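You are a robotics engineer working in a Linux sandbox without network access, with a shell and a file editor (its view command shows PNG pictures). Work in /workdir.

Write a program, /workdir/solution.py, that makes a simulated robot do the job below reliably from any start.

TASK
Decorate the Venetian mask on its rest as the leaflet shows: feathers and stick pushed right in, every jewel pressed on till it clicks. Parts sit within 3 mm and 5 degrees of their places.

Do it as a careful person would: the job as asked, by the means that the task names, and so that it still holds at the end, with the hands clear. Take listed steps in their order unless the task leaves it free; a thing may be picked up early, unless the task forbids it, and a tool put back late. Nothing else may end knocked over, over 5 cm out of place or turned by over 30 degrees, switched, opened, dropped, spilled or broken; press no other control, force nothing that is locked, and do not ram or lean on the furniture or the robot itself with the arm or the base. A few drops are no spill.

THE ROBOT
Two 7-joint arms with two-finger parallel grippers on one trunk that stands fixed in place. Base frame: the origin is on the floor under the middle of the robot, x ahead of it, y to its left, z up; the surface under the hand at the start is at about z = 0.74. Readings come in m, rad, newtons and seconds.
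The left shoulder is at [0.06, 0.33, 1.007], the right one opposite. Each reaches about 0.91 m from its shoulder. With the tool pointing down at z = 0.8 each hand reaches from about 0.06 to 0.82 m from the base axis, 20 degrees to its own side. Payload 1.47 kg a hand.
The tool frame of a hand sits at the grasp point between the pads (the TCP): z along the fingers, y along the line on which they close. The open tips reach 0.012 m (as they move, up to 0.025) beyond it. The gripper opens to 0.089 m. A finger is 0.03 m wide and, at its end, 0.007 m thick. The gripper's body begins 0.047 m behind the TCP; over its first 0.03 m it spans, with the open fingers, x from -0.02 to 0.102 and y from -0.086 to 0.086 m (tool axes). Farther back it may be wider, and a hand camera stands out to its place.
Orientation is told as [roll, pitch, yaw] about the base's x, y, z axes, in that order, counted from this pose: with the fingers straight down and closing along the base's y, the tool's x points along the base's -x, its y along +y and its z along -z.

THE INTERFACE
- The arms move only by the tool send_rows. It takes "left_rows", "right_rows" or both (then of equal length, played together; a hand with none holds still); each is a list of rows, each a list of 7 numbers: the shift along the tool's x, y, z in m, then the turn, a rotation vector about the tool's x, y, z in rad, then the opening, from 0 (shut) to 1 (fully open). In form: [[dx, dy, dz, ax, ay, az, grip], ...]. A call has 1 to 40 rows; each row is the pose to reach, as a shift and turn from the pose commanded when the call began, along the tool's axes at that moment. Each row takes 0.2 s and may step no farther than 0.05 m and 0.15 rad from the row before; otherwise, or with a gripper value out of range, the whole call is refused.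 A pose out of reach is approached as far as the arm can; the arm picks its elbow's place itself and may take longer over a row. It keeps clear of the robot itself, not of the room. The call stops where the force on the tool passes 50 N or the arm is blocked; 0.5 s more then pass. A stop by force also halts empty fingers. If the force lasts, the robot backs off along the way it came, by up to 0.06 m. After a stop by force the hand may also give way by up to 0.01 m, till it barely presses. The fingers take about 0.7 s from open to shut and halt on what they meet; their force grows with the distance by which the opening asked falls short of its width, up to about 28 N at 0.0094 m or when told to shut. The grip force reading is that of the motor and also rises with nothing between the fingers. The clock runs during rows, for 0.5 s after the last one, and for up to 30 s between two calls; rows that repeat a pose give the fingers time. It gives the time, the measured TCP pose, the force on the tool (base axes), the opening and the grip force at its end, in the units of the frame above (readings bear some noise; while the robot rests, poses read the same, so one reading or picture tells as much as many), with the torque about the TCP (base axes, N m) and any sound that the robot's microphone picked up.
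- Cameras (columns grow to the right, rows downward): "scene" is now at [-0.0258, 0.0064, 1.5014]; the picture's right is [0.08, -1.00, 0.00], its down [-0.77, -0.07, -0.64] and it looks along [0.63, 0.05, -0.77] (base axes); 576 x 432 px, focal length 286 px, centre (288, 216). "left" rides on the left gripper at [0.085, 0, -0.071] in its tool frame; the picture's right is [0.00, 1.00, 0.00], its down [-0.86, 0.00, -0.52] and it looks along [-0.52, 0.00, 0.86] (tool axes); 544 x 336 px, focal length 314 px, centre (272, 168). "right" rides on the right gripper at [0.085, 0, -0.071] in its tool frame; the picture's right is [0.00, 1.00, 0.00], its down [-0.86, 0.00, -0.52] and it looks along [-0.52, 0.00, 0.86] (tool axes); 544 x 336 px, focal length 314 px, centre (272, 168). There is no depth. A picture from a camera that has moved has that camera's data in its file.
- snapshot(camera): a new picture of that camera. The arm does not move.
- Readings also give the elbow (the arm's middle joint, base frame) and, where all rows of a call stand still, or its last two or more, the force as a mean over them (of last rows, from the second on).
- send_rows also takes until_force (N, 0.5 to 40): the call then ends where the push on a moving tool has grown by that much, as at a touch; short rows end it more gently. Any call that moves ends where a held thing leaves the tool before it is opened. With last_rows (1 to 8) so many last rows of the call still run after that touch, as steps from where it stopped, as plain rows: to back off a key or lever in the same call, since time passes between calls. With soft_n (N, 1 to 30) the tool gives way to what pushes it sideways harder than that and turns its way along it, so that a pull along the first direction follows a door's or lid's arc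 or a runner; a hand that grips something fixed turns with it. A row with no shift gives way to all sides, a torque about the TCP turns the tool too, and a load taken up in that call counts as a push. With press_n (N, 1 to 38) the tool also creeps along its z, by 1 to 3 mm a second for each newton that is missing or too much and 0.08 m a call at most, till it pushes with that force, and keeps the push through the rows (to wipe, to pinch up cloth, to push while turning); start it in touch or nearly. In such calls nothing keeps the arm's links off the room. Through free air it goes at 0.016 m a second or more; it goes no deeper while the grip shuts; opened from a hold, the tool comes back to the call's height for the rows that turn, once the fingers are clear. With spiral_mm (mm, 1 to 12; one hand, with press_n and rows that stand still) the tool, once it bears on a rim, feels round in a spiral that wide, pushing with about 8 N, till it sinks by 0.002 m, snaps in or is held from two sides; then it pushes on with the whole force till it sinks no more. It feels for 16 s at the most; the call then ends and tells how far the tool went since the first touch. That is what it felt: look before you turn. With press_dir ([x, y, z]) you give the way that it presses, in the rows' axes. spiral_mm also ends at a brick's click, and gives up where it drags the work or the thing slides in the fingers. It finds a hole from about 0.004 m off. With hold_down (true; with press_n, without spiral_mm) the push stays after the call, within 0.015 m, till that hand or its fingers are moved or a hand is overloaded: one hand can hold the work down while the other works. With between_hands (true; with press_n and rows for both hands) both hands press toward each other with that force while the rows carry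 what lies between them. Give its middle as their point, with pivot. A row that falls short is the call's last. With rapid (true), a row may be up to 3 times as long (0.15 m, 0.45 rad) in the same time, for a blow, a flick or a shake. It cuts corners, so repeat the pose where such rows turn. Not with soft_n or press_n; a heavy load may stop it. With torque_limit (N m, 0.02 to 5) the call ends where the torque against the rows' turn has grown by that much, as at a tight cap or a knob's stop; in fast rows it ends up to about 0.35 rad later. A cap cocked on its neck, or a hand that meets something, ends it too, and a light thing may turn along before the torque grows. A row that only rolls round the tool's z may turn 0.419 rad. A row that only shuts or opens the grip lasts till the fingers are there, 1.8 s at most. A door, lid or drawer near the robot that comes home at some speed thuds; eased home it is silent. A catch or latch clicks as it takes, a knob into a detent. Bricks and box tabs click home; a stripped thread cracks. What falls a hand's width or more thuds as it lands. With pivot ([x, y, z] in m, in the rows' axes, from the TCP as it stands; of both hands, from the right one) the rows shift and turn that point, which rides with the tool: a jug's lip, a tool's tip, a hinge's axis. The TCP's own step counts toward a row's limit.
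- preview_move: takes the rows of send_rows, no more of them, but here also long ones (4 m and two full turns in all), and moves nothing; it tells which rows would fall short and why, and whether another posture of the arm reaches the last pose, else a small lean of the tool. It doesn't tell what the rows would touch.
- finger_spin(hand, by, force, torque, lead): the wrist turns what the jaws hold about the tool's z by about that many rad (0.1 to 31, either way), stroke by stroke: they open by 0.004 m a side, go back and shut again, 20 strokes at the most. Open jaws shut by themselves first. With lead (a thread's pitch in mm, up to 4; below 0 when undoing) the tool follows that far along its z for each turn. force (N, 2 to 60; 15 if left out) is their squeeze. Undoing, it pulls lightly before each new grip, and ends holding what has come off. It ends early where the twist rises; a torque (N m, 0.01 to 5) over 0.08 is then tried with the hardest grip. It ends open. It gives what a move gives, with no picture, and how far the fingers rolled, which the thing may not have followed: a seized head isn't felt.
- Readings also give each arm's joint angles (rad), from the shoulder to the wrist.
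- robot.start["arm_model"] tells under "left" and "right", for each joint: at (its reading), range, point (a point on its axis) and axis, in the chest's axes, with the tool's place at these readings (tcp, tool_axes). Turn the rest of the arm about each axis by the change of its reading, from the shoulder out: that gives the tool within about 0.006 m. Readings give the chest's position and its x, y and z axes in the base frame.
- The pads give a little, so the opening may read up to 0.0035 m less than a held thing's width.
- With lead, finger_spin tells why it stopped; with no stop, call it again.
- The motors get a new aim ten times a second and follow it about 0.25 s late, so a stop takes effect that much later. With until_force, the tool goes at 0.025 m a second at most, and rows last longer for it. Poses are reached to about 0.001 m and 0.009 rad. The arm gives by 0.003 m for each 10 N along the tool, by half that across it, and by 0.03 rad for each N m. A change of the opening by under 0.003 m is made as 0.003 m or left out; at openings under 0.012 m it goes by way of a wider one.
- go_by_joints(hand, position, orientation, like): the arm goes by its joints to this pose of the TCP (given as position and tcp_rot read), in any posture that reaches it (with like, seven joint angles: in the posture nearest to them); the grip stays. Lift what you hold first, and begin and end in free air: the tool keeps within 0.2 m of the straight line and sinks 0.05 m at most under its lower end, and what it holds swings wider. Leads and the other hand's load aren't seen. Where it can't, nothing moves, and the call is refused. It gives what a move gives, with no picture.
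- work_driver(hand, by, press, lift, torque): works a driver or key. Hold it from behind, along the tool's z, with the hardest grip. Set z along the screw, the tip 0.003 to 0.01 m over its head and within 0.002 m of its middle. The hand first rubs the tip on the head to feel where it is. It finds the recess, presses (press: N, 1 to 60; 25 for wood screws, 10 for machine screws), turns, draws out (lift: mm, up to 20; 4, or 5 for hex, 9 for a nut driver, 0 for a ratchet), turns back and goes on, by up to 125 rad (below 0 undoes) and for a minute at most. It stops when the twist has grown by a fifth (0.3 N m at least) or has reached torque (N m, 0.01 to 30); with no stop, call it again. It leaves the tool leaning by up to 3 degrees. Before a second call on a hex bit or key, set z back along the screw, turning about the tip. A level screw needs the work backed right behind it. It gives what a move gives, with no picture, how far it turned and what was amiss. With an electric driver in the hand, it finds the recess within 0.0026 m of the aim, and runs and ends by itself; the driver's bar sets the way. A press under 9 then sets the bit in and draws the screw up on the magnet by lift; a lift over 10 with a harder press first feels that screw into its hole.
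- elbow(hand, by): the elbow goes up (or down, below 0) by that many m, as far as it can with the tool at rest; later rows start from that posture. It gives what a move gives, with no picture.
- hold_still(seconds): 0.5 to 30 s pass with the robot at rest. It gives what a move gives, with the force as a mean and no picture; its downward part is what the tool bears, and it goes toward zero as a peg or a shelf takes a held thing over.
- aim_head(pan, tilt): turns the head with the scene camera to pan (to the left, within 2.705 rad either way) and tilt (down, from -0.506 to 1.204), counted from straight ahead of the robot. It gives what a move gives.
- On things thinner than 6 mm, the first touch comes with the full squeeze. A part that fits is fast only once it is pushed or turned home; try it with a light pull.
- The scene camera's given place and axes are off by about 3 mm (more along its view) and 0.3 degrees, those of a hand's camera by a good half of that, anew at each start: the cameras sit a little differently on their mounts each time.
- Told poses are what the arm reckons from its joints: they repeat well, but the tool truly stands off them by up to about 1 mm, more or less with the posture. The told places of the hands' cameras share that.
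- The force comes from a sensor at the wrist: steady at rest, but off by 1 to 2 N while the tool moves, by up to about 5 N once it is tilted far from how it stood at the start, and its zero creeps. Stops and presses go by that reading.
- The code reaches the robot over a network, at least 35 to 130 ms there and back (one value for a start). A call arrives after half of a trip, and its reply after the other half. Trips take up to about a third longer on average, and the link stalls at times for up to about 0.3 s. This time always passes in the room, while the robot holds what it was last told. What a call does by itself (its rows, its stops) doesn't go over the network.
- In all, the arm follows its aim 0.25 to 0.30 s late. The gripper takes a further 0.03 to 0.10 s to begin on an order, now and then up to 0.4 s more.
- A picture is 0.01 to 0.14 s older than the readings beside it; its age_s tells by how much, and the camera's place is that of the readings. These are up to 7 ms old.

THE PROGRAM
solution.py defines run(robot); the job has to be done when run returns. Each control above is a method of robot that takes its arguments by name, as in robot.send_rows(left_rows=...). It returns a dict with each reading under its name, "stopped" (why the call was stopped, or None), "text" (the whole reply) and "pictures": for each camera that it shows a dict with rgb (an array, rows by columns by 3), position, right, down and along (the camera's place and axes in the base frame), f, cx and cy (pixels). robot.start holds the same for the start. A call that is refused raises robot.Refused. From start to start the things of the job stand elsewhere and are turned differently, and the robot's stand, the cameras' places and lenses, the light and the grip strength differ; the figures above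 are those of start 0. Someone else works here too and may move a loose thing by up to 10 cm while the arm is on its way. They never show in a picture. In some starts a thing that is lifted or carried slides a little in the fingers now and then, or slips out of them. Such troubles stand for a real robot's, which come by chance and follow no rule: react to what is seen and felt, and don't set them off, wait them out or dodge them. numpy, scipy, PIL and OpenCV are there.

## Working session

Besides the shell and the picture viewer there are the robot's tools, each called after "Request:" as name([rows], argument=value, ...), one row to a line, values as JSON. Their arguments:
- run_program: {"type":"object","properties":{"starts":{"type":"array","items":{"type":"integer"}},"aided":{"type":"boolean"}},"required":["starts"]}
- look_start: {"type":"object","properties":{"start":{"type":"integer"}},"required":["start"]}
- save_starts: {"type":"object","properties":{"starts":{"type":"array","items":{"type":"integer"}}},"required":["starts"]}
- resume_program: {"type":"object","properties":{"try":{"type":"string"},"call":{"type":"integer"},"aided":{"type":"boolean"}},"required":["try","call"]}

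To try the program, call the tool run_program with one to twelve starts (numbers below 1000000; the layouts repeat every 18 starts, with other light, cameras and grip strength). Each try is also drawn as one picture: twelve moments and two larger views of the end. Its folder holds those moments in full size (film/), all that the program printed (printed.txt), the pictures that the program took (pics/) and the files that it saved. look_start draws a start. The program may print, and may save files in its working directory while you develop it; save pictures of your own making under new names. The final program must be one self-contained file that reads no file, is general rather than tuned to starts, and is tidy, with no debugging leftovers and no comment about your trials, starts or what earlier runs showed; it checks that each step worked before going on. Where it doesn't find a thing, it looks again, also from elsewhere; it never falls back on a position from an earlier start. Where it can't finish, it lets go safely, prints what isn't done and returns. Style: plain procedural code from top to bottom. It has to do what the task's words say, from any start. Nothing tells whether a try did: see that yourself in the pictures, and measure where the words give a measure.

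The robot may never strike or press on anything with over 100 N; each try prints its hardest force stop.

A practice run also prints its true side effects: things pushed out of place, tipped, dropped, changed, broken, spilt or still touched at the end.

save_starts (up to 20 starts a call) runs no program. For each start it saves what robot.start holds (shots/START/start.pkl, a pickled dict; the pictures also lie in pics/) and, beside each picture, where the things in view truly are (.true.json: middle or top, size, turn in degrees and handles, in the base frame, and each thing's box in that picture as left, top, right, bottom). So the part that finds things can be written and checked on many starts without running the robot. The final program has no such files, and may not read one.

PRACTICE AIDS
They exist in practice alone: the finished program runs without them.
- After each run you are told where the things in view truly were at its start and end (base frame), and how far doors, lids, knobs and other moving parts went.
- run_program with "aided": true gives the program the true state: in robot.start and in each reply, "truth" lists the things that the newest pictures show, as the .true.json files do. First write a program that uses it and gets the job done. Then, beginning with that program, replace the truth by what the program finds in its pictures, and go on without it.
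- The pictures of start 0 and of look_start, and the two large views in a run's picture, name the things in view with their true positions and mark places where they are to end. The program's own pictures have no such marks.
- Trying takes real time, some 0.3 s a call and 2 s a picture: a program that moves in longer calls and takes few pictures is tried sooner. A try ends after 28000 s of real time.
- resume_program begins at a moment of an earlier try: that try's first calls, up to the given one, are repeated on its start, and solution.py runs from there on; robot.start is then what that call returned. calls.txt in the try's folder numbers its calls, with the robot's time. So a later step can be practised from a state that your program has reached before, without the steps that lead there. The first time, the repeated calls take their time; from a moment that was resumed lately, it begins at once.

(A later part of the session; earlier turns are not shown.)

```bash
cd /workdir/dev; cat p5_find.py p6_parts.py
```

```text
# ---------------------------------------------------------------- the mask and the work area

NEAREST, REACH = 0.16, 0.70

# Where the fingertips stand for the pictures of the work area, in the board's frame.
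STANDS = [(85, 270, 190), (85, -270, 190), (70, 0, 190), (-125, 270, 120), (-125, 120, 120),
          (-125, -80, 120), (-125, -280, 120), (-10, 170, 150), (-10, -170, 150),
          (60, 430, 220), (60, -430, 220), (-90, 430, 220), (-90, -430, 220)]


def find_mask():
    for hand in arms:
        park(hand)
    for pan, tilt in ((0, 0.98), (0.4, 0.9), (-0.4, 0.9), (0, 0.7)):
        read(state['robot'].aim_head(pan=pan, tilt=tilt))
        view = picture('scene')
        score, M = search(view, state['work'], pose((0.5, 0, state['mask'][2, 3])), (0.25, 0.35), 4 * MM,
                          np.arange(-90, 91, 6) * DEG)
        if score > (0.6 if len(state['work']) == 1 else 0.4):
            M = fit_outline([view], state['work'], M, spread(10, 0.01, 0.01, 5), (3, 2))[0]
            state['mask'] = state['board'] = M
            return
    raise NotFound('the mask is not in sight')


def calibrate(hand):
    """Fits a hand camera's mount and the mask's pose to pictures from all sides and one touch."""
    M, side, views = state['mask'], SIDE[hand], []
    for heading, x, y, z in ((250, 0, 0, 70), (270, 0, 0, 70), (180, 0, -45, 70), (180, 0, 45, 70),
                             (90, 0, 0, 70), (20, 20, 0, 35)):
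        travel(hand, M @ tool(np.array([x, y * side, z]) * MM, heading * side * DEG), WIDE)
        views.append(picture(hand))
        if len(views) == 1:
            score, M = search(views[0], state['work'], M, (0.03, 0.03), 2 * MM, np.arange(-8, 9, 2) * DEG)
            if score < 0.4:
                raise Trouble('the mask is not where it was seen')
            balance_white(views[0], M)
    bridge = M @ tool((-25 * MM, 0, 0), 20 * side * DEG)
    move(hand, raised(bridge, 25 * MM), opening=0, rest=4)
    approach(hand, raised(bridge, 8 * MM))
    if not feel(hand, raised(bridge, -12 * MM), step=MM):
        raise Trouble('the mask was not felt')
    M = raised(M, arms[hand]['at'][2, 3] - bridge[2, 3])
    M, share = fit_outline(views[1:], state['work'], M, spread(5, 0.1, 0.1, 2), (12, 8, 4, 2, 2),
                           spread(3, 3, 0.3, 0.3))
    if share < 0.75:
        raise Trouble('the pictures of the mask do not agree')
    arms[hand]['mount'] = inv(views[1]['tool']) @ views[1]['at']
    state['mask'] = state['board'] = pose(M[:3, 3], yaw_of(M))
    state['safe z'] = M[2, 3] + 58 * MM
    return M


def prepare():
    """Finds the mask. The first time, it also makes both hands agree on where it is."""
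    find_mask()
    if state['calibrated']:
        hand = hand_for(state['mask'][:3, 3], reach=0)
        travel(hand, state['mask'] @ tool((0, 0, 90 * MM), np.pi), WIDE)
        state['board'] = follow_mask(picture(hand), ((6, (16, 8, 4, 2)),))
    else:
        by_left, by_right = calibrate('left'), calibrate('right')
        state['mask'] = state['board'] = pose(by_right[:3, 3], (yaw_of(by_left) + yaw_of(by_right)) / 2)
        gap, left = (by_right - by_left)[:3, 3], arms['left']
        left.update(offset=left['offset'] + gap, at=shifted(left['at'], gap), aim=shifted(left['aim'], gap))
    state.update({'calibrated': True, 'mask known': True})


def follow_mask(view, tries=((1, (4, 2, 2)), (6, (16, 8, 4, 2)))):
    """Brings the mask's pose up to date: it has some play on its rest, and the board is loose."""
    for play, reaches in tries:
        M, share = fit_outline([view], state['work'], state['mask'], spread(play, 0.01, 0.01, play / 3), reaches)
        if share > 0.6:
            state['mask'] = M
            return M
    state['mask known'] = False
    raise Trouble('the mask is not where it was')


def overview(stand, hand=None):
    T = state['board'] @ tool(np.array(stand) * MM, np.pi, 0, WIDE)
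    hand = hand or hand_for(T[:3, 3], reach=0.62)
    if is_wound(hand):
        park(hand)
    travel(hand, T, WIDE)
    return picture(hand)


def overviews(guess):
    """Pictures of the work area: first those at hand, then new ones. These begin where the last
    attempt ended, or else near a guess in the board's frame."""
    yield from reversed(list(state['overviews'].values()))
    near = apply(inv(state['board']), state['ended at']) / MM if state['attempt'] else guess
    for stand in sorted(STANDS, key=lambda s: np.hypot(2 * (s[0] - 40 - near[0]), s[1] - near[1])):
        state['overviews'].pop(stand, None)
        state['overviews'][stand] = overview(stand)
        yield state['overviews'][stand]


def room_on_board(view):
    """Gives a function that tells how far rows of points lie from all that is not smooth wood."""
    area = state['board'] @ pose((*BOARD.mean(0), BOARD_Z))
    pixels = plan_view(view, area, np.ptp(BOARD, axis=0) / 2, 2 * MM)[1]
    rgb = sample(cv2.blur(view['rgb'], (3, 3)), pixels)
    hue, saturation, value = cv2.split(cv2.cvtColor(rgb, cv2.COLOR_RGB2HSV))
    usual = cv2.medianBlur(np.uint8(np.clip(value, 0, 255)), 11)
    bare = ((abs(hue - 32) < 12) & (abs(saturation - 0.39) < 0.24)
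            & (abs(value - usual) < 0.09 * usual + 2) & (sample(view['clear'], pixels) > 0.99))
    room = cv2.distanceTransform(np.pad(np.uint8(bare), 1), cv2.DIST_L2, 5) * 2 * MM
    return lambda points: sample(room, (apply(inv(state['board']), points)[..., :2] - BOARD[0]) / (2 * MM) + 1)


def forget(point, radius):
    """Blanks a place in the pictures at hand, since what they show there is out of date."""
    for view in state['overviews'].values():
        cover(view, np.insert(circle(point[:2], radius), 2, point[2], axis=1))


def stretch(hand, point):
    """How far an arm reaches out to a point; one that is too near the shoulder counts as far."""
    far = from_shoulder(hand, point)[0]
    return REACH + NEAREST - far if far < NEAREST + 0.01 else far


def is_handy(hand, point):
    return stretch(hand, point) < REACH - 0.05


def hand_for(*points, reach=REACH):
    """The hand at work if it reaches the points, else the one that reaches them better."""
    far = {hand: max(stretch(hand, point) for point in points) for hand in arms}
    return state['hand'] if far[state['hand']] < reach else min(far, key=far.get)


def take(hand, G, width, room, squeeze, lift=MM):
    """Lowers the open fingers round a thing and shuts them on it; gives the tool's pose."""
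    arm = arms[hand]
    opening = width + 2 * room
    approach(hand, raised(G, 16 * MM), opening)
    if feel(hand, G, step=1.6 * MM):
        if arm['at'][2, 3] > G[2, 3] + 3.5 * MM:
            raise Trouble('the fingers came down on something')
        move(hand, raised(arm['aim'], lift + tip_length(width) - tip_length(opening)))
    set_grip(hand, width - squeeze)
    if abs(arm['opening'] - width) > 3 * MM:
        set_grip(hand, opening)
        raise Trouble('the grip missed')
    arm['taken'] = arm['at']
    return arm['at']


def release(hand, room, *way_out):
    """Opens the fingers by so much a side and lifts them clear."""
    arms[hand]['taken'] = None
    set_grip(hand, arms[hand]['opening'] + 2 * room)
    move(hand, *way_out or [above(arms[hand]['aim'])], step=8 * MM, rest=1)


def let_go():
    """Puts what a hand holds back where it was taken, lifts the hands clear and unwinds the arms."""
    for hand, arm in arms.items():
        with suppress(OutOfReach):
            if arm['taken'] is not None:
                T = arm['taken']
                if norm(arm['at'][:2, 3] - T[:2, 3]) > 3 * MM:
                    travel(hand, above(T))
                feel(hand, T, step=2 * MM)
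                release(hand, 3 * MM)
            elif arm['at'][2, 3] < state['safe z'] - 2 * MM:
                move(hand, above(arm['aim']), step=8 * MM)
        if is_wound(hand) and arm['taken'] is None:
            park(hand)


# ---------------------------------------------------------------- feathers, stick and flat parts

ROD_LEVELS = np.array([-12 * MM, BOARD_Z + 4 * MM, TABLE_Z + 4 * MM])
NUDGES = np.array([(0, 0), (-1, 0), (1, 0), (0, -1), (0, 1), (-1, -1), (-2, 0), (2, 0), (0, -2), (0, 2),
                   (-1, 1)]) * 1.1 * MM


def grip_of(name):
    """The tool's pose in a part's frame, and the part's width there."""
    if name == 'stick':
        return tool((50 * MM, 0, -6.5 * MM), 0, 0, 8.5 * MM), 8.5 * MM
    if name in SOCKETS:
        return tool((42 * MM, 0, 0.7 * MM), 0, -15 * DEG, 8 * MM), 8 * MM
    x, y, heading, width = FLATS[name][4]
    depth = 7 if name == 'crown' else 5.5
    return tool(np.array([x, y, -depth]) * MM, heading * DEG, 0, width * MM), width * MM


def least_share(name):
    """How much of a part's outline has to fit; the stick's stripes and the barbs break theirs up."""
    return 0.3 if name == 'stick' else 0.55 if name in SOCKETS else 0.75


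def look_at_part(hand, name, T):
    """A part's pose from two close pictures, or None if it is not there. Most likely it lies
    level, but after a slip it may lean on something or lie on the mask."""
    shape, (grip, width) = SHAPES[name], grip_of(name)
    middle = middle_of(shape)[0]
    travel(hand, raised(T @ grip @ pose((0, 45 * MM, 0)), 60 * MM), WIDE)
    first, fits = picture(hand), []
    for lift, play in ((0, 1), (0, 6), (20 * MM, 6)):
        area = pose(onto(first, project(first, apply(T, middle)), T[2, 3] + lift), yaw_of(T))
        P = search(first, shape, area, (0.03, 0.03), 1.5 * MM, np.r_[-9:10:3, 171:190:3] * DEG)[1]
        loose = spread(3, 2 * play, play, 3) * [1, 1, 1, 0.01 if name in SOCKETS else 1, 1, 1]
        P, share = fit_outline([first], shape, P, loose, (8, 6, 4, 2))
        fits.append((share - 0.015 * play, loose, P))
    share, loose, T = max(fits, key=lambda fit: fit[0])
    if share < 0.75 * least_share(name):
        return None
    approach(hand, raised(T @ grip, 24 * MM), width + 36 * MM)
    second = picture(hand)
    T = fit_outline([first, second], shape, T, loose * [1, 1, 2.5, 3, 3, 1], (8, 4, 2, 2))[0]
    gaps = state['board'][2, 3] + ROD_LEVELS - apply(T, middle)[2]
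    if name in SOCKETS and min(abs(gaps)) < 4 * MM and tilt_of(T) < 3.5 * DEG:
        T = pose((*T[:2, 3], state['board'][2, 3] + ROD_LEVELS[np.argmin(abs(gaps))]), yaw_of(T))
    T, share = fit_outline([second], shape, T, spread(1, 0.01, 0.01, 1), (4, 2))
    return T if share > least_share(name) else None


def find_part(name):
    """Searches the work area for a part; gives the hand that is over it, and its pose."""
    shape = SHAPES[name]
    middle = middle_of(shape)[0]
    side = -1 if name in SOCKETS or name.startswith('right') else 1
    for view in overviews((-150 if name == 'stick' else 50, 300 * side)):
        area = pose(onto(view, view['middle'], state['board'][2, 3] - 13 * MM))
        score, T = search(view, shape, area, (0.18, 0.26), 2.5 * MM, np.arange(0, 360, 5) * DEG)
        T, share = fit_outline([view], shape, T, spread(4, 0.1 if name in SOCKETS else 4, 0.5, 4), (4, 3, 2))
        if score > 0.3 and share > least_share(name) * (0.5 if score > 0.65 else 1):
            hand = hand_for(apply(T, middle), apply(place_of(name), middle) if name in FLATS else T[:3, 3], reach=0)
            found = look_at_part(hand, name, T)
            for old in state['overviews'].values():
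                cover_part(old, shape, T)
            if found is not None:
                return hand, found
    raise NotFound('it was not found')


def other_grips(name):
    """All the ways in which the pads meet a part at opposite points: a frame between them, with y
    along the line on which they close, and the width."""
    points = np.vstack([edge_points(edge, False)[0] for *_, edge, _ in SHAPES[name] if edge is not BALL])
    for heading in np.arange(0, 360, 180 if name in SOCKETS else 6) * DEG:
        along, across = (points @ pose(yaw=heading)[:2, :2]).T
        for x in np.arange(along.min(), along.max(), 5 * MM):
            xs, ys = (values[abs(along - x) < 15 * MM] for values in (along - x, across))
            a, b = (xs[(abs(ys - y) < 0.7 * MM) & (abs(xs) < 11 * MM)] for y in (ys.min(), ys.max()))
            if 7 * MM < np.ptp(ys) < 78 * MM and abs(a[:, None] - b).min(initial=1) < 0.12 * np.ptp(ys):
                yield pose(yaw=heading) @ pose((x, (ys.min() + ys.max()) / 2, 0)), np.ptp(ys)


def footprint(G, width):
    """Points under the fingertips as they come down for a grip."""
    return apply(G, [(x * MM, side * (width / 2 + y * MM), tip_length(width))
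                     for x in range(-15, 16, 3) for y in (5, 8, 11) for side in (1, -1)])


def failures_at(G):
    return sum(norm((G - B)[:3, 3]) < 12 * MM and abs(G[:3, 1] @ B[:3, 1]) > 0.95 for B in state['bad grips'])


def free_grip(hand, name, T):
    """The grip for which the fingers have the most room where a part lies, and the width there."""
    middle = apply(T, middle_of(SHAPES[name])[0])
    room = room_on_board(overview(apply(inv(state['board']), middle) / MM + (-20, 0, 150), hand))

    def upright(frame, width):
        x, y, z = (T @ frame)[:3, 1]
        return (pose((T @ frame)[:3, 3], np.arctan2(-x, y), 0, np.arcsin(z))
                @ tool((0, 0, -5 * MM), 0, 0, width)), width

    def cost(grip):
        G, width = grip
        near_leaflet = (inv(state['board']) @ G @ MOUNT)[0, 3] > 140 * MM
        return (ramp(room(footprint(G, width)[None]), 4 * MM, 0).mean() + 2 * abs(G[2, 1])
                + 2 * norm(G[:2, 3] - middle[:2]) + failures_at(G) + near_leaflet + (wrist_room(hand, G) < 15 * DEG))

    return min((upright(*grip) for grip in other_grips(name)), key=cost)


def set_aside(hand, name, T):
    """Lays a part on the bare board, where it can be gripped in the usual way."""
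    room = room_on_board(overview((-100, 60 * SIDE[hand], 170), hand))
    G, width = free_grip(hand, name, T)
    points = np.vstack([rim(np.eye(4), layer[3])[::2] for layer in SHAPES[name]]
                       + [footprint(*grip_of(name)), footprint(inv(T) @ G, width)])
    centred = pose(-middle_of(SHAPES[name])[0])
    places = [state['board'] @ pose((x * MM, y * MM, BOARD_Z + CARD), yaw * DEG) @ centred
              for x in range(-160, -99, 10) for y in range(-160, 161, 10) for yaw in range(0, 360, 15)]
    crowding = ramp(room(np.array([apply(P, points) for P in places])), 12 * MM, 0).mean(1)
    turns = np.array([abs(wrap(yaw_of(P) - yaw_of(T))) for P in places])
    place = places[np.argmin(crowding + 0.02 * turns)]
    travel(hand, above(G), width + 8 * MM)
    down = place @ inv(T) @ lift_part(hand, G, width, 4 * MM, min(width, 6 * MM))
    travel(hand, raised(down, 20 * MM))
    feel(hand, raised(down, -4 * MM), step=2 * MM)
    release(hand, 4 * MM)


def lift_part(hand, G, width, room, squeeze):
    state['bad grips'].append(G)
    at = take(hand, G, width, room, squeeze)
    if feel(hand, raised(at, 10 * MM), force=5, step=4 * MM):
        release(hand, 3 * MM)
        raise Trouble('it is caught on something')
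    state['bad grips'].pop()
    return at


def pick_part(hand, name, T):
    """Grips a part and lifts it a little; gives its pose in the tool's frame."""
    grip, width = grip_of(name)
    if tilt_of(T) > 8 * DEG or failures_at(T @ grip):
        set_aside(hand, name, T)
        raise Trouble('it had to be laid on the bare board first')
    held = inv(lift_part(hand, T @ grip, width, 5 * MM, 8 * MM if name in SOCKETS else 5.5 * MM)) @ T
    held[1, 3] = inv(grip)[1, 3]
    return held


def sight(hand, name, held):
    """Takes the held part's pose in the fingers, and the mask's, from one picture."""
    view = picture(hand)
    play = np.array([MM, 0.3 * MM, MM, 0.01 * DEG, 2 * DEG, 0.2 * DEG]) if name in SOCKETS else spread(2, 0.3, 1, 3)
    T, share = fit_outline([view], SHAPES[name], view['tool'] @ held, play, (12, 6, 3, 2))
    if name in FLATS and share < 0.5:
        raise Trouble('it has shifted in the fingers')
    cover_part(view, SHAPES[name], T)
    follow_mask(view)
    return inv(view['tool']) @ T


def check_part(hand, name):
    """Looks at a part on the mask; gives its pose, and its shift and turn from where it belongs."""
    shape = SHAPES[name]
    if arms[hand]['grip'] < 1:
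        set_grip(hand, WIDE)
    view = picture(hand)
    in_sight = dict(view, clear=view['clear'].copy())
    if name in SOCKETS:
        cover_part(in_sight, state['work'], state['mask'])
    play = spread(3, 0.1, 0.5, 2) if name in SOCKETS else spread(2, 2, 2, 2)
    T, share = fit_outline([in_sight], shape, place_of(name), play, (12, 8, 4, 2, 2))
    if share < least_share(name):
        raise Trouble('it is not in its place')
    cover_part(view, shape, T)
    follow_mask(view)
    middle = pose(middle_of(shape)[0])
    return T, untwist(inv(place_of(name) @ middle) @ T @ middle)


def depth_in(name, T):
    return -(inv(state['mask'] @ SOCKETS[name]) @ T)[0, 3]


def push_in(hand, name, T):
    """Grips a feather or the stick that is in its socket, and pushes till it meets the socket's end."""
    if name == 'stick':
        grip, width = tool((75 * MM, 0, -5 * MM), 0, 0, 8.5 * MM), 8.5 * MM
    else:
        grip, width = tool((98 * MM, 0, -4 * MM), 0, -10 * DEG, 28.8 * MM), 28.8 * MM
    travel(hand, above(T @ grip), width + 12 * MM)
    at = take(hand, T @ grip, width, 6 * MM, 5 * MM)
    way = (DEPTH + 9 * MM - depth_in(name, T)) * (state['mask'] @ SOCKETS[name])[:3, 0]
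    touched = feel(hand, shifted(at, -way), force=2.5, step=0.8 * MM)
    release(hand, 5 * MM)
    if not touched:
        raise Trouble('it was not felt to reach the end of its socket')


def insert_rod(name):
    """Pushes a feather or the stick right into its socket. A feather comes in with its far end
    raised, which would else brush the leaflet."""
    hand, T = find_part(name)
    if depth_in(name, T) > 2 * MM and norm((inv(place_of(name)) @ T)[1:3, 3]) < 6 * MM:
        return push_in(hand, name, T)
    held = pick_part(hand, name, T)
    rise = 0 if name == 'stick' else -7 * DEG

    def way_in(depth, nudge=(0, 0)):
        tip = pose((-depth, nudge[1], nudge[0]), 0, rise * ramp(depth, 9 * MM, -3 * MM))
        return state['mask'] @ SOCKETS[name] @ tip @ inv(held)

    def reached():
        return depth_in(name, arms[hand]['at'] @ held)

    travel(hand, raised(way_in(-3 * MM), 15 * MM))
    for count, nudge in enumerate(NUDGES):
        seen = sight(hand, name, held)
        if count and norm((seen - held)[:3, 3]) > 2.2 * MM:
            held = seen
        approach(hand, way_in(-3 * MM, nudge))
        touched = feel(hand, way_in(9 * MM, nudge), way_in(DEPTH + 9 * MM, nudge), force=3)
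        if touched and 6 * MM < reached() < DEPTH - 1.5 * MM:
            feel(hand, way_in(DEPTH + 12 * MM, nudge), force=6)
        if touched and reached() > DEPTH - 4 * MM:
            break
        move(hand, way_in(min(9 * MM, reached()), nudge), way_in(-4 * MM, nudge),
             raised(way_in(-3 * MM), 15 * MM), step=4 * MM, rest=1)
    else:
        raise Trouble('it does not go into its socket')
    release(hand, 5 * MM)
    if check_part(hand, name)[1][0] > 4 * MM:
        raise Trouble('it is not right in')


def lay_flat(name):
    """Lowers a flat part over its pegs."""
    hand, T = find_part(name)
    held = pick_part(hand, name, T)
    travel(hand, raised(state['mask'], 24 * MM) @ inv(held))
    for nudge in NUDGES:
        seen = sight(hand, name, held)
        hover, seat = (T @ pose((*nudge, 0)) @ inv(seen) for T in (raised(state['mask'], 21 * MM), place_of(name)))
        approach(hand, hover)
        feel(hand, seat, force=2)
        if arms[hand]['at'][2, 3] < seat[2, 3] + (7 if name == 'crown' else 5) * MM:
            break
        move(hand, raised(hover, 3 * MM), step=5 * MM, rest=1)
    else:
        raise Trouble('it does not go over its pegs')
    release(hand, 3 * MM)
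    off = check_part(hand, name)[1]
    if norm(off[:3]) > 2.5 * MM or norm(off[3:]) > 2.6 * DEG:
        raise Trouble('it does not lie flat on the mask')
    colour, edge, _, layer, _ = FLATS[name]
    state['work'].append((colour, layer * CARD, CARD, edge, []))


def push_home(name):
    """Pushes a feather or the stick right in once more, since they creep out when the mask is worked on."""
    G = place_of(name) @ tool((75 * MM, 0, 0), 0, -10 * DEG)
    hand = hand_for(G[:3, 3], reach=0)
    travel(hand, above(G), WIDE)
    T = check_part(hand, name)[0]
    for _ in range(3):
        push_in(hand, name, T)
        T, off = check_part(hand, name)
        if off[0] < 1.4 * MM:
            break
    if off[0] > 2.8 * MM:
        raise Trouble('it is not right in')
```

```bash
cd /workdir/dev; cat p7_jewels.py p8_run.py; cat mk.sh dbg.py x3.py
```

```text
# ---------------------------------------------------------------- jewels

RIGHTING_HEADING = 95 * DEG
RIGHTING_LEAN = -25 * DEG


def loose_jewels(view, on_mask=False):
    """Spots in a picture that may be loose jewels, either beside the mask or on it."""
    level = state['board'][2, 3] + JEWEL_MIDDLE + (CARD if on_mask else (BOARD_Z + TABLE_Z) / 2)
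    area = pose(onto(view, view['middle'], level), yaw_of(state['board']))
    size = view['at'][2, 3] - level
    work = [np.float32(project(view, edge)) for edge in outlines()[1:]]
    spots = []
    for point, amounts in spot_jewels(view, area, (0.6 * size, 1.1 * size)):
        pixel = project(view, point)
        point = onto(view, pixel, floor_under(point) + JEWEL_MIDDLE)
        x, y, z = apply(inv(state['board']), point)
        if on_mask:
            loose = z > 0 and all(norm(point - other) > 11 * MM for other in jewels_on_pegs())
        else:
            loose = all(cv2.pointPolygonTest(edge, pixel, True) < -2 for edge in work)
        if loose and -0.24 < x < 0.19 and abs(y) < 0.46:
            spots.append((point, amounts))
    return spots


def promise(amounts, colour):
    """How much a spot looks like the wanted jewel. One that shows no stone may be any of them."""
    stone = max(amounts[c] for c in STONES)
    if stone < 0.06:
        return (amounts['gold'] + amounts['pearl']) if colour == 'pearl' else amounts['gold'] / 20
    return stone if colour != 'pearl' and amounts[colour] > stone / 2 else 0


def jewel_picture(hand, point):
    """A picture in which the mask counts as hiding a jewel that lies lower."""
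    view = picture(hand)
    for T, edge in surfaces()[1:]:
        if T[2, 3] > point[2] + 12 * MM:
            cover(view, rim(T, edge), False)
    return view


def viewpoints(hand, point):
    """Two poses from which a hand sees a point from either side. They are turned round it where
    the arm would not reach them, and after failed attempts."""
    wanted = np.pi + 0.7 * np.sin(2 * (state['attempt'] // 2))

    def pair(heading):
        return [above(pose(point, heading) @ tool(np.array([45, 80 * side, 50]) * MM, 0)) for side in (1, -1)]

    def cost(heading):
        far = np.array([from_shoulder(hand, T[:3, 3])[0] for T in pair(heading)])
        return abs(heading - wanted) + 100 * norm(far - np.clip(far, NEAREST, REACH))

    heading = min(wanted + np.arange(-90, 91, 10) * DEG, key=cost)
    return sorted(pair(heading), key=lambda T: norm((T - arms[hand]['at'])[:3, 3]))


def look_at_jewel(hand, point):
    """Pictures a jewel from two sides; gives its colour, its pose and the pictures."""
    views = []
    for T in viewpoints(hand, point):
        travel(hand, T, WIDE)
        views.append(jewel_picture(hand, point))
        near = [spot for spot, _ in spot_jewels(views[-1], pose(point), (15 * MM, 15 * MM))
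                if norm(spot - point) < 25 * MM]
        if near and len(views) == 1:
            point = min(near, key=lambda spot: norm(spot - point))
    levels = state['board'][2, 3] + JEWEL_MIDDLE + np.array([BOARD_Z, TABLE_Z])
    for level in (point[2], *levels[abs(levels - point[2]) > 3 * MM]):
        colour, J = make_out_jewel(views, onto(views[0], project(views[0], point), level))
        if colour and all(norm(J[:3, 3] - other) > 9 * MM for other in jewels_on_pegs()):
            return colour, J, views
    return None, J, views


def obstacles(views, J):
    """Points that the fingers have to keep clear of: edges, pegs and other jewels."""
    others = jewels_on_pegs() + [spot for view in views for spot, _ in loose_jewels(view)]
    tops = ([(other + UP * 6 * MM, 8 * MM) for other in others]
            + [(apply(state['mask'], top), 2.5 * MM) for top in PEGS.values()])
    return np.vstack(outlines() + [np.insert(circle(top[:2], radius), 2, top[2], axis=1) for top, radius in tops
                                   if norm((top - J[:3, 3])[:2]) > radius + 3 * MM])


def jewel_grip(J, colour, heading, ahead, lean):
    """The tool's pose that has a jewel's collar so far ahead of the middle of the pads, and the
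    lowest corner of the fingers just over the floor."""
    collar = apply(J, (0, 0, -2.5 * MM))
    height = collar[2] - floor_under(J[:3, 3]) - MM
    depth = (height + ahead * np.sin(lean) - 15 * MM * abs(np.sin(lean))) / np.cos(lean)
    return pose(collar, heading, lean) @ tool((-ahead, 0, -depth), 0, 0, jewel_width(colour))


def take_jewel(hand, colour, J, views, choices, lean=0.0):
    """Grips a jewel in the best of the (heading, ahead, cost) choices for which the fingers have
    room, but not as in a grip that has just failed; gives its pose in the tool's frame."""
    width, points = jewel_width(colour), obstacles(views, J)
    points = points[points[:, 2] > floor_under(J[:3, 3]) + 2 * MM]

    def worth(choice):
        heading, ahead, cost = choice
        G = jewel_grip(J, colour, heading, ahead, lean)
        x, y, z = apply(inv(G), points).T
        finger = np.interp((tip_length(width) - z) / MM, (6.5, 8, 26, 30), (7.5, 13.5, 13.5, 22)) * MM
        room = np.maximum(abs(x) - 15 * MM, abs(y) - width / 2 - 3.5 * MM - finger).min()
        failures = sum(np.cos(heading - h) > 0.9 and abs(ahead) <= abs(a) for h, a in state['bad grips'])
        return 2 * min(room, 3 * MM) - cost - MM * (wrist_room(hand, G) < 20 * DEG) - 5 * MM * failures

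    heading, ahead, _ = max(choices, key=worth)
    travel(hand, raised(jewel_grip(J, colour, heading, ahead, lean), 24 * MM), width + 24 * MM)
    tipped = is_tipped(J)
    J, share = refine_jewel(views + [jewel_picture(hand, J[:3, 3])], colour, J, (2, 2, 10 * tipped, 10 * tipped))
    state['bad grips'].append((heading, ahead))
    if share < 0.2:
        raise Trouble('the jewel has been moved')
    G = raised(jewel_grip(J, colour, heading, ahead, lean), -2.5 * MM)
    held = inv(take(hand, G, width, 3.5 * MM, width, (1 if tipped else 2) * MM)) @ J
    state['bad grips'].pop()
    held[1, 3] = 0
    return held


def free_spot(hand):
    """A place on the board in front of the mask with room to lean the hand."""
    room_at = room_on_board(overview((-110, 90, 130), hand))
    places = np.array([[(x * MM, y * MM, BOARD_Z) for x in range(-155, -119, 5) for y in range(-20, 260, 5)]])
    room = room_at(apply(state['board'], places + (0, 8 * MM, 0)))
    best = np.argmax(np.minimum(room, 32 * MM) - 0.02 * norm(places - (-0.145, 0.05, 0), axis=2))
    return state['board'] @ pose(places[0, best], RIGHTING_HEADING)


def base_heading(J):
    """The heading from a tipped jewel's stone to its base. Any will do where its axis is upright."""
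    if np.sin(tilt_of(J)) < 0.3:
        return yaw_of(state['board']) + RIGHTING_HEADING
    return np.arctan2(-J[1, 2], -J[0, 2])


def shift_jewel(hand, colour, J, views):
    """Sets a jewel down on a free spot, turned for righting; gives its new place."""
    spot, heading = free_spot(hand), base_heading(J)
    askew = 0.2 + 3.5 * np.sin(tilt_of(J))
    choices = [(heading + turn, ahead * MM, (askew * abs(np.sin(turn)) + 0.015 * ahead ** 2) * MM)
               for turn in np.arange(0, 360, 15) * DEG for ahead in (-14.5, -12, -9, -6, 0, 6, 9, 12, 14.5)]
    held = take_jewel(hand, colour, J, views, choices)
    J = arms[hand]['at'] @ held
    down = spot @ inv(pose((*J[:2, 3], floor_under(J[:3, 3])), base_heading(J))) @ arms[hand]['at']
    travel(hand, raised(down, 6 * MM))
    feel(hand, raised(down, -4 * MM))
    release(hand, 4 * MM)
    return spot[:3, 3] + UP * JEWEL_MIDDLE


def turn_jewel(hand, colour, J, views):
    """Rolls a tipped jewel a quarter turn by leaning the hand, so that it settles on its base."""
    heading = base_heading(J)
    held = take_jewel(hand, colour, J, views, [(heading, -6 * MM, 0)], RIGHTING_LEAN)
    at = arms[hand]['aim']
    collar = apply(at @ held, (0, 0, -2.5 * MM))
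    way = [raised(pose(collar, heading, turn * DEG) @ inv(pose(collar, heading)) @ at, 19 * MM)
           for turn in range(0, 91, 6)]
    move(hand, *way, step=12 * MM, rest=2)
    feel(hand, raised(way[-1], -12 * MM), step=MM)
    release(hand, 4 * MM, raised(way[-1], 10 * MM), above(way[4]))


def stand_up(hand, colour, J, views):
    """Stands a tipped jewel on its base with the left hand; gives its colour, pose and pictures."""
    for _ in range(4):
        colour, J, views = look_at_jewel('left', shift_jewel(hand, colour, J, views))
        hand = 'left'
        if colour and is_tipped(J) and np.cos(base_heading(J) - yaw_of(state['board']) - RIGHTING_HEADING) > 0.9:
            turn_jewel(hand, colour, J, views)
            colour, J, views = look_at_jewel(hand, J[:3, 3])
        if not colour:
            raise Trouble('a jewel is not where it was set down')
        if not is_tipped(J):
            return colour, J, views
    raise Trouble('a jewel does not stay upright')


def find_jewel(peg):
    """Searches the work area for a peg's jewel, standing up tipped ones that may be it; gives the
    hand over it, its pose and the pictures."""
    colour, tried = JEWELS[peg][0], []
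    for view in overviews((-160, 180)):
        strays = loose_jewels(view, True) if state['attempt'] else []
        for point, amounts in strays + sorted(loose_jewels(view), key=lambda spot: -promise(spot[1], colour)):
            if promise(amounts, colour) < 0.01 or any(norm(point - other) < 12 * MM for other in tried):
                continue
            hand = hand_for(point, apply(state['mask'], PEGS[peg]))
            if not is_handy(hand, point):
                hand = hand_for(point, reach=0)
            seen, J, views = look_at_jewel(hand, point)
            to_be_righted = seen in (colour, 'pearl') and is_tipped(J)
            if seen in (colour, None) or to_be_righted:
                forget(point, 11 * MM)
            if to_be_righted:
                hand, (seen, J, views) = 'left', stand_up(hand, seen, J, views)
            if seen == colour:
                return hand, J, views
            tried.append(point)
    raise NotFound('its jewel was not found')


def pick_jewel(peg):
    """Grips a peg's jewel with a hand that reaches the peg; gives that hand, and the jewel's place
    in the tool's frame."""
    colour = JEWELS[peg][0]
    hand, J, views = find_jewel(peg)
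    if hand != hand_for(apply(state['mask'], PEGS[peg])):
        point = J[:3, 3]
        if not is_handy(OTHER[hand], point):
            point = shift_jewel(hand, colour, J, views)
        hand = OTHER[hand]
        seen, J, views = look_at_jewel(hand, point)
        if seen != colour or is_tipped(J):
            raise Trouble('the jewel is not where it was seen')
    choices = [(np.pi + turn, ahead * MM, abs(turn) * 0.3 * MM + (abs(ahead) - 7) * 0.4 * MM)
               for turn in np.arange(-180, 180, 15) * DEG for ahead in (-7, -10, -12)]
    return hand, take_jewel(hand, colour, J, views, choices)[:3, 3]


def press(hand, force):
    """Presses straight down. The arm gives outward under such a load, so the command leans toward
    the shoulder."""
    start = arms[hand]['aim']
    way = -UP - 0.42 * pose(yaw=from_shoulder(hand, start[:3, 3])[1])[:3, 0]
    if not feel(hand, shifted(start, way * force * 1.1 * MM), force=force, step=1.5 * MM):
        move(hand, arms[hand]['at'], step=5 * MM)


def bring_jewel(peg):
    """Puts a jewel on its peg, and presses as hard as the grip bears."""
    hand, held = pick_jewel(peg)

    def on_peg(height, nudge=(0, 0)):
        jewel = state['mask'] @ pose(PEGS[peg], JEWELS[peg][1] * DEG) @ pose((*nudge, JEWEL_MIDDLE + height))
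        return jewel @ DOWN @ pose(-held)

    travel(hand, on_peg(16 * MM))
    state['clicked'] = False
    for nudge in NUDGES:
        follow_mask(picture(hand))
        approach(hand, on_peg(3 * MM, nudge))
        feel(hand, on_peg(-8 * MM, nudge), force=3, step=MM)
        if arms[hand]['at'][2, 3] < on_peg(-1.5 * MM)[2, 3]:
            break
        move(hand, on_peg(16 * MM), step=6 * MM, rest=1)
    else:
        raise Trouble('the jewel does not find its peg')
    state['on peg'], arms[hand]['taken'] = peg, None
    press(hand, 28)
    release(hand, 2.5 * MM)


def set_jewel(peg):
    """Presses a jewel onto its peg till it clicks, if need be with the shut fingertips."""
    colour, heading = JEWELS[peg]
    if state['on peg'] != peg:
        bring_jewel(peg)
    top = state['mask'] @ tool(PEGS[peg] + UP * jewel_rings(colour)[1][-1, 0], heading * DEG)
    hand = hand_for(top[:3, 3])
    for _ in range(3):
        if state['clicked']:
            return
        travel(hand, raised(top, 10 * MM), 0)
        if not feel(hand, raised(top, -5 * MM)) or not -2 * MM < (arms[hand]['at'] - top)[2, 3] < 5 * MM:
            state['on peg'] = None
            raise Trouble('the jewel is not on its peg')
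        press(hand, 39)
        height = (arms[hand]['at'] - top)[2, 3]
        move(hand, above(arms[hand]['aim']), step=8 * MM)
    if not state['clicked'] and height > MM:
        raise Trouble('the jewel did not click')


# ---------------------------------------------------------------- the job

STAGES = [('put in the', insert_rod, SOCKETS), ('lay on the', lay_flat, FLATS),
          ('set the jewel at the', set_jewel, JEWELS), ('push home the', push_home, SOCKETS)]


def persist(step, name):
    """Tries a step several times, letting go safely and looking anew after each failure; tells
    whether it worked."""
    state['bad grips'], searches = [], 0
    for attempt in range(12):
        state['attempt'] = attempt
        try:
            let_go()
            if not state['mask known']:
                prepare()
            step(name)
            state['done'].append(name)
            return True
        except (Trouble, state['robot'].Refused) as trouble:
            print(f'{name}: {trouble}')
            state['ended at'] = min((arm['at'][:3, 3] for arm in arms.values()), key=lambda at: at[2])
            state['overviews'].clear()
            searches += isinstance(trouble, NotFound)
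            if searches == 3:
                break
    return False


def run(robot):
    begin(robot)
    undone = []
    for words, step, names in STAGES:
        for _ in range(0 if undone else 2):  # A part may come free once the others are in place.
            names = [name for name in names if not persist(step, name)]
        undone += [f'{words} {name}' for name in names]
    with suppress(Trouble, robot.Refused):
        let_go()
        for hand in arms:
            park(hand)
    print('Not done: ' + '; '.join(undone) if undone else 'The mask is decorated.')
#!/bin/sh
# mk.sh [extra files]: builds solution.py with debugging; "mk.sh final" builds it without
cd /workdir/dev
if [ "$1" = final ]; then cat p[0-9]_*.py > ../solution.py; else cat p[0-9]_*.py dbg.py "$@" > ../solution.py; fi
python3 lint.py

import pickle as _pk, time as _time, traceback as _tb
np.set_printoptions(precision=1, suppress=True, linewidth=200)
_log = {'f': None, 'calls': 0, 'meta': {}, 'depth': 0, 'name': '', 'truth': [], 'M0': None}
def log(*a):
    if _log['f'] is None: _log['f'] = open('log.txt', 'w')
    _log['f'].write(f"[{_log['calls']}] " + ' '.join(str(x) for x in a) + '\n'); _log['f'].flush()
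def _six(T): return np.r_[T[:3, 3] * 1e3, Rotation.from_matrix(T[:3, :3]).as_euler('xyz') / DEG]
def _s(v): return '(' + ' '.join(f'{x:.1f}' for x in v) + ')'
def _rel(T): return _s(_six(inv(state['board']) @ T if 'board' in state else T))
def _tell(*names):
    for t in _log['truth']:
        if 'yaw' in t and any(n in t['name'] for n in names) and 'board' in state:
            log('      truth', t['name'], _s((t['centre'] - state['board'][:3, 3]) * 1e3), t['yaw'], t['tilt'])
class Spy:
    def __init__(s, r): s._r = r; s.start = r.start; s.Refused = r.Refused
    def __getattr__(s, n):
        f = getattr(s._r, n)
        def g(**k):
            _log['calls'] += 1
            r = f(**k)
            if n == 'send_rows':
                h = 'left' if 'left_rows' in k else 'right'
                extra = [l[:150] for l in r['text'].split('\n') if not l.startswith(('left', 'right', 'chest', 'head', 't:', 'stopped in row'))]
                st = r['stopped'] or ''
                if extra or st or k.get('until_force', 5) != 5:
                    log('    mv', h[0], k.get('until_force', ''), _s((r[h + '_position'] + arms[h]['offset'] - state['board'][:3, 3]) * 1e3) if 'board' in state else '', 'F', _s(r[h + '_contact_force']), 'w', round(r[h + '_opening'] * 1e3, 1), 'T' if 'as much as was asked' in st else st[:140], *extra)
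            if n == 'go_by_joints': log('    JOINTS', k['hand'], _s(arms[k['hand']]['joints']), _s(r[k['hand'] + '_joint angles']), r['stopped'], 'dt', round(r['t'] - state['reply']['t'], 1))
            if n == 'snapshot':
                if 'heard' in r['text']: log('HEARD in snapshot', r['text'])
                c = k['camera']; _log['truth'] = r.get('truth', [])
                d = {a: b for a, b in state['reply'].items() if a.startswith(('left_', 'right_'))}
                d.update(pic={a: b for a, b in r['pictures'][c].items() if a != 'rgb'}, cam=c, gains=state['gains'][c].copy(), mount=arms[c]['mount'] if c in arms else None,
                         truth=_log['truth'], name=_log['name'], where=[f.name for f in _tb.extract_stack()[:-2] if f.name != 'w'][-1], **{a: state.get(a) for a in ('mask', 'board')}, done=list(state['done']), offsets={h: arms[h]['offset'] for h in arms})
                _log['meta'][_log['calls']] = d; cv2.imwrite(f"v{_log['calls']:03d}.png", np.uint8(r['pictures'][c]['rgb'])[..., ::-1])
            return r
        return g
def _trace(name, show):
    f = globals()[name]
    def w(*a, **k):
        r = f(*a, **k); show(r, *a, **k); return r
    globals()[name] = w
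def _nm(shape): return next((n for n, s in SHAPES.items() if s is shape), 'work')
def _key(): n = _log['name']; return JEWELS[n][0] + (' s' if JEWELS[n][0] == 'pearl' else ' j') if n in JEWELS else n.replace(' brow', ' yellow').replace(' frill', ' pink')
def _near(J):
    L = [t for t in _log['truth'] if 'jewel' in t['name'] or 'stud' in t['name']]
    if not L: return ''
    t = min(L, key=lambda t: norm(t['centre'] - J[:3, 3])); return f"err {_s((J[:3, 3] - t['centre']) * 1e3)} {t['name'][:5]} T{t['tilt']}"
_trace('search', lambda r, v, sh, *a: log('  search', _nm(sh), f'{r[0]:.2f}', _rel(r[1])))
_trace('fit_outline', lambda r, v, sh, *a: log('  fit', _nm(sh), len(v), f'{r[1]:.2f}', _rel(r[0])))
_trace('refine_jewel', lambda r, v, c, T, *a: log('  jewel', c, len(v), f'{r[1]:.2f}', _s(apply(inv(state['board']), r[0][:3, 3]) * 1e3), 'moved', _s((r[0] - T)[:3, 3] * 1e3), 'tilt', round(tilt_of(r[0]) / DEG), 'az', round(np.arctan2(r[0][1, 2], r[0][0, 2]) / DEG), _near(r[0])))
_trace('take', lambda r, h, G, w, *a: log('  take', h, _rel(r @ DOWN), 'off', _s((r - G)[:3, 3] * 1e3), 'w', round(w * 1e3, 1), round(arms[h]['opening'] * 1e3, 1), state['reply'][h + '_grasp_force']))
_trace('sight', lambda r, h, n, held: (log('  SIGHT', n, _s(_six(inv(held) @ r))), _tell(_key(), 'card mask')))
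_trace('check_part', lambda r, h, n: (log('  CHECK', n, _s(np.r_[r[1][:3] * 1e3, r[1][3:] / DEG])), _tell(_key(), 'card mask')))
_trace('calibrate', lambda r, h: log('  CAL', h, _s(_six(state['mask'])), _s(_six(inv(MOUNT) @ arms[h]['mount']))))
_persist = persist
def persist(step, name):
    _log['name'] = name; log('STEP', name, 't', state['reply'].get('t'), 'cpu', round(_time.process_time()))
    if step is push_home and name == 'purple feather':
        picture('scene'); log('BEFORE PUSH'); _tell('feather', 'stick', 'card mask', 'board')
    _log['meta'][name + '2' * (step is push_home)] = _pk.dumps((_log['calls'], {k: v for k, v in state.items() if k not in ('robot', 'overviews', 'reply')}, arms))
    if state['reply'].get('t', 0) > _log.get('limit', 2200) and step is not push_home: return True
    ok = True if state['done'].count(name) > (step is push_home) else _persist(step, name)
    if not ok: print('FAILED', name)
    return ok or (step in (set_jewel, lay_flat) and 'dropped' in _log)
_print = print
def print(*a): log('PRINT', *a); _print(*[str(x)[:90] for x in a])
_run = run
def run(robot):
    try:
        _run(Spy(robot))
        if 'truth' in robot.start:
            _log['name'] = 'end'; picture('scene'); _tell('feather', 'stick', 'card mask')
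    except Exception:
        log(_tb.format_exc()); raise
    finally:
        _pk.dump(_log['meta'], open('meta.pk', 'wb'))

# chaos: opens the fingers part way through a carry
_log.update(limit=2000, dropped=set(), rng=None)
_getattr = Spy.__getattr__
def _chaos(s, n):
    g = _getattr(s, n)
    if n != 'send_rows': return g
    def c(**k):
        if _log['rng'] is None: _log['rng'] = np.random.default_rng(int(np.sum(s.start['pictures']['scene']['rgb'], dtype=np.int64)))
        h = 'left' if 'left_rows' in k else 'right'; rows = k[h + '_rows']; name = _log['name']
        if len(k) == 1 and arms[h]['taken'] is not None and norm(rows[-1][:2]) > .05 and tilt_of(arms[h]['aim'] @ twist(rows[-1]) @ DOWN) < .5 and name not in _log['dropped']:
            _log['dropped'].add(name)
            if _log['rng'].random() < (P_JEWEL if name in JEWELS else P_PART):
                i = int(_log['rng'].integers(0, max(1, len(rows) - 3)))
                rows = rows[:i] + [r[:6] + [min(1, (arms[h]['opening'] + .012) / WIDE)] for r in rows[i:i + 2]]
                r = g(**{h + '_rows': rows}); r['stopped'] = 'the held thing left the tool'
                log('CHAOS', name, _s((r[h + '_position'] - state['board'][:3, 3]) * 1e3))
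                return r
        return g(**k)
    return c
Spy.__getattr__ = _chaos
P_PART, P_JEWEL = .4, .3
def print(*a):
    log('PRINT', *a)
    if a[0] == 'FAILED': _print(*a)
```

```bash
cd /workdir/runs; ls | tail -14; for s in 109 119; do echo == $s; grep -E "STEP|PRINT|CHAOS" 027_start$s/log.txt | cut -c1-130 | head -60; done
```

```text
026_start15
026_start2
027_start109
027_start110
027_start111
027_start112
027_start116
027_start117
027_start118
027_start119
027_start120
027_start123
027_start125
027_start126
== 109
[0] STEP purple feather t 0.0 cpu 0
[59] STEP orange feather t 118.7 cpu 2
[78] STEP teal feather t 154.6 cpu 3
[97] STEP stick t 188.5 cpu 4
[115] STEP crown t 220.9 cpu 5
[128] CHAOS crown (83.1 246.5 58.1)
[128] PRINT crown: it slipped out of the fingers
[139] PRINT crown: the grip missed
[163] PRINT crown: it had to be laid on the bare board first
[195] PRINT crown: it had to be laid on the bare board first
[218] PRINT crown: it had to be laid on the bare board first
[242] PRINT crown: it had to be laid on the bare board first
[265] PRINT crown: it had to be laid on the bare board first
[285] PRINT crown: it slipped out of the fingers
[310] PRINT crown: it had to be laid on the bare board first
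[330] PRINT crown: it slipped out of the fingers
[354] PRINT crown: it had to be laid on the bare board first
[372] PRINT crown: it slipped out of the fingers
[372] PRINT FAILED crown
[372] STEP left brow t 699.2 cpu 15
[385] CHAOS left brow (1.2 306.1 58.3)
[385] PRINT left brow: it slipped out of the fingers
[441] STEP right brow t 809.4 cpu 17
[466] STEP left frill t 852.5 cpu 17
[481] CHAOS left frill (-44.2 121.3 59.2)
[481] PRINT left frill: it slipped out of the fingers
[496] PRINT left frill: the fingers came down on something
[513] PRINT left frill: the grip missed
[536] PRINT left frill: it had to be laid on the bare board first
[558] STEP right frill t 1047.9 cpu 21
[568] CHAOS right frill (-53.2 -123.2 58.3)
[568] PRINT right frill: it slipped out of the fingers
[592] PRINT right frill: it had to be laid on the bare board first
[613] STEP petal t 1162.7 cpu 22
[627] CHAOS petal (40.4 32.7 57.5)
[627] PRINT petal: it slipped out of the fingers
[652] PRINT petal: it had to be laid on the bare board first
[675] PRINT petal: it had to be laid on the bare board first
[687] PRINT petal: the grip missed
[712] PRINT petal: it had to be laid on the bare board first
[734] PRINT petal: it had to be laid on the bare board first
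[752] PRINT petal: it slipped out of the fingers
[761] PRINT petal: the fingers came down on something
[776] PRINT petal: the fingers came down on something
[792] PRINT petal: the fingers came down on something
[807] PRINT petal: the fingers came down on something
[822] PRINT petal: the fingers came down on something
[822] PRINT FAILED petal
[822] STEP upper middle t 1548.3 cpu 29
[850] STEP lower middle t 1594.3 cpu 30
[922] PRINT lower middle: its jewel was not found
[994] PRINT lower middle: its jewel was not found
[1032] PRINT lower middle: the left arm fell short
[1114] PRINT lower middle: its jewel was not found
[1114] PRINT FAILED lower middle
[1114] STEP right crown t 2033.8 cpu 97
[1114] STEP left crown t 2033.8 cpu 97
[1114] STEP right outer brow t 2033.8 cpu 97
[1114] STEP right inner brow t 2033.8 cpu 97
[1114] STEP left inner brow t 2033.8 cpu 97
== 119
[0] STEP purple feather t 0.0 cpu 1
[59] STEP orange feather t 117.6 cpu 3
[78] STEP teal feather t 153.6 cpu 4
[97] STEP stick t 187.2 cpu 4
[115] STEP crown t 219.4 cpu 5
[136] STEP left brow t 257.3 cpu 6
[146] CHAOS left brow (13.6 205.2 58.1)
[146] PRINT left brow: it slipped out of the fingers
[161] PRINT left brow: the left hand met something
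[185] PRINT left brow: it had to be laid on the bare board first
[207] STEP right brow t 390.4 cpu 8
[219] CHAOS right brow (-4.0 -271.9 57.9)
[219] PRINT right brow: it slipped out of the fingers
[235] PRINT right brow: the fingers came down on something
[250] PRINT right brow: the fingers came down on something
[265] PRINT right brow: the fingers came down on something
[280] PRINT right brow: the fingers came down on something
[304] PRINT right brow: it had to be laid on the bare board first
[325] STEP left frill t 628.0 cpu 13
[346] STEP right frill t 665.7 cpu 14
[365] STEP petal t 698.7 cpu 15
[384] STEP upper middle t 732.7 cpu 15
[413] STEP lower middle t 782.8 cpu 19
[441] STEP right crown t 829.8 cpu 21
[454] CHAOS right crown (-167.6 96.2 58.2)
[454] PRINT right crown: it slipped out of the fingers
[481] STEP left crown t 899.1 cpu 24
[512] PRINT left crown: the left arm fell short
[552] PRINT left crown: the left arm fell short
[616] PRINT left crown: its jewel was not found
[626] PRINT left crown: the right arm fell short
[688] PRINT left crown: its jewel was not found
[717] PRINT left crown: the right arm fell short
[771] PRINT left crown: the left arm fell short
[811] PRINT left crown: the left arm fell short
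[855] PRINT left crown: the left arm fell short
[895] PRINT left crown: the left arm fell short
[961] PRINT left crown: its jewel was not found
[961] PRINT FAILED left crown
[961] STEP right outer brow t 1857.1 cpu 119
[976] CHAOS right outer brow (-59.2 41.5 58.7)
[976] PRINT right outer brow: it slipped out of the fingers
[996] PRINT right outer brow: the left arm fell short
[1007] PRINT right outer brow: the right arm fell short
[1036] STEP right inner brow t 1996.7 cpu 124
[1061] STEP left inner brow t 2042.8 cpu 125
[1061] STEP left outer brow t 2042.8 cpu 125
[1061] STEP right cheek t 2042.8 cpu 125
[1061] STEP left cheek t 2042.8 cpu 125
[1061] STEP purple feather t 2042.8 cpu 125
[1074] STEP orange feather t 2067.2 cpu 126
[1086] STEP teal feather t 2093.7 cpu 126
[1106] STEP stick t 2126.2 cpu 126
[1118] PRINT The mask is decorated.
```

```bash
cd /workdir/dev; cat ed.py c35.py lint.py; awk 'length>110' ../solution.py | wc -l; awk 'length>100' ../solution.py | wc -l
```

```text
import glob
def ed(*pairs):
    for a,b in zip(pairs[::2],pairs[1::2]):
        fs=[f for f in sorted(glob.glob('/workdir/dev/p[0-9]_*.py'))+['/workdir/dev/dbg.py'] if a in open(f).read()]
        if len(fs)!=1 or open(fs[0]).read().count(a)!=1: print('!!! NO UNIQUE MATCH',fs,a[:70]); continue
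        s=open(fs[0]).read(); open(fs[0],'w').write(s.replace(a,b))
def fn(src):
    """replaces whole top-level functions by name; unknown ones go in front of the next known one"""
    import re
    pend=''
    for part in re.split(r'\n\n\n(?=def )',src.strip('\n')):
        name=re.match(r'def (\w+)',part).group(1)
        for f in sorted(glob.glob('/workdir/dev/p[0-9]_*.py')):
            s=open(f).read(); m=re.search(r'^def %s\(.*?(?=\n\n\n|\n*\Z)'%name,s,re.S|re.M)
            if m: open(f,'w').write(s[:m.start()]+pend+part+s[m.end():]); pend=''; break
        else: pend+=part+'\n\n\n'
    if pend: print('!!! NOT PLACED',pend[:60])
def rm(*names):
    import re
    for name in names:
        for f in sorted(glob.glob('/workdir/dev/p[0-9]_*.py')):
            s=open(f).read(); open(f,'w').write(re.sub(r'^def %s\(.*?(\n\n\n|\Z)'%name,'',s,flags=re.S|re.M).rstrip('\n')+'\n')
exec(open('off.py').read())
ims=[]
for r,n0 in [a.split(':') for a in sys.argv[2:]]:
    load(f'{sys.argv[1]}_start{r}'); n=max(k for k in META if k<=int(n0)); v=V(n); im=np.clip(v['rgb']*1.25,0,255).astype(np.uint8)[:336,:544].copy()
    cv2.putText(im,f"{r}:{n} {v['d']['where']}",(5,15),0,.5,(255,255,0)); ims.append(im)
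sheet(ims,3)
import sys,builtins,symtable,ast
src=open('/workdir/solution.py').read(); g={}; exec(src,g); used=set()
def walk(t):
    for s in t.get_symbols():
        if s.is_global() and s.is_referenced():
            used.add(s.get_name())
            if t.get_name()!="top" and s.get_name() not in g and not hasattr(builtins,s.get_name()): print('undefined',s.get_name(),'in',t.get_name())
    for c in t.get_children(): walk(c)
walk(symtable.symtable(src,'s','exec'))
u=[n for n in g if src.count(n)<2 and n not in('run','__builtins__','__doc__') and n[0]!='_']
if u: print('unused',u)
print(len(src.split('\n')),'lines')
10
54
```

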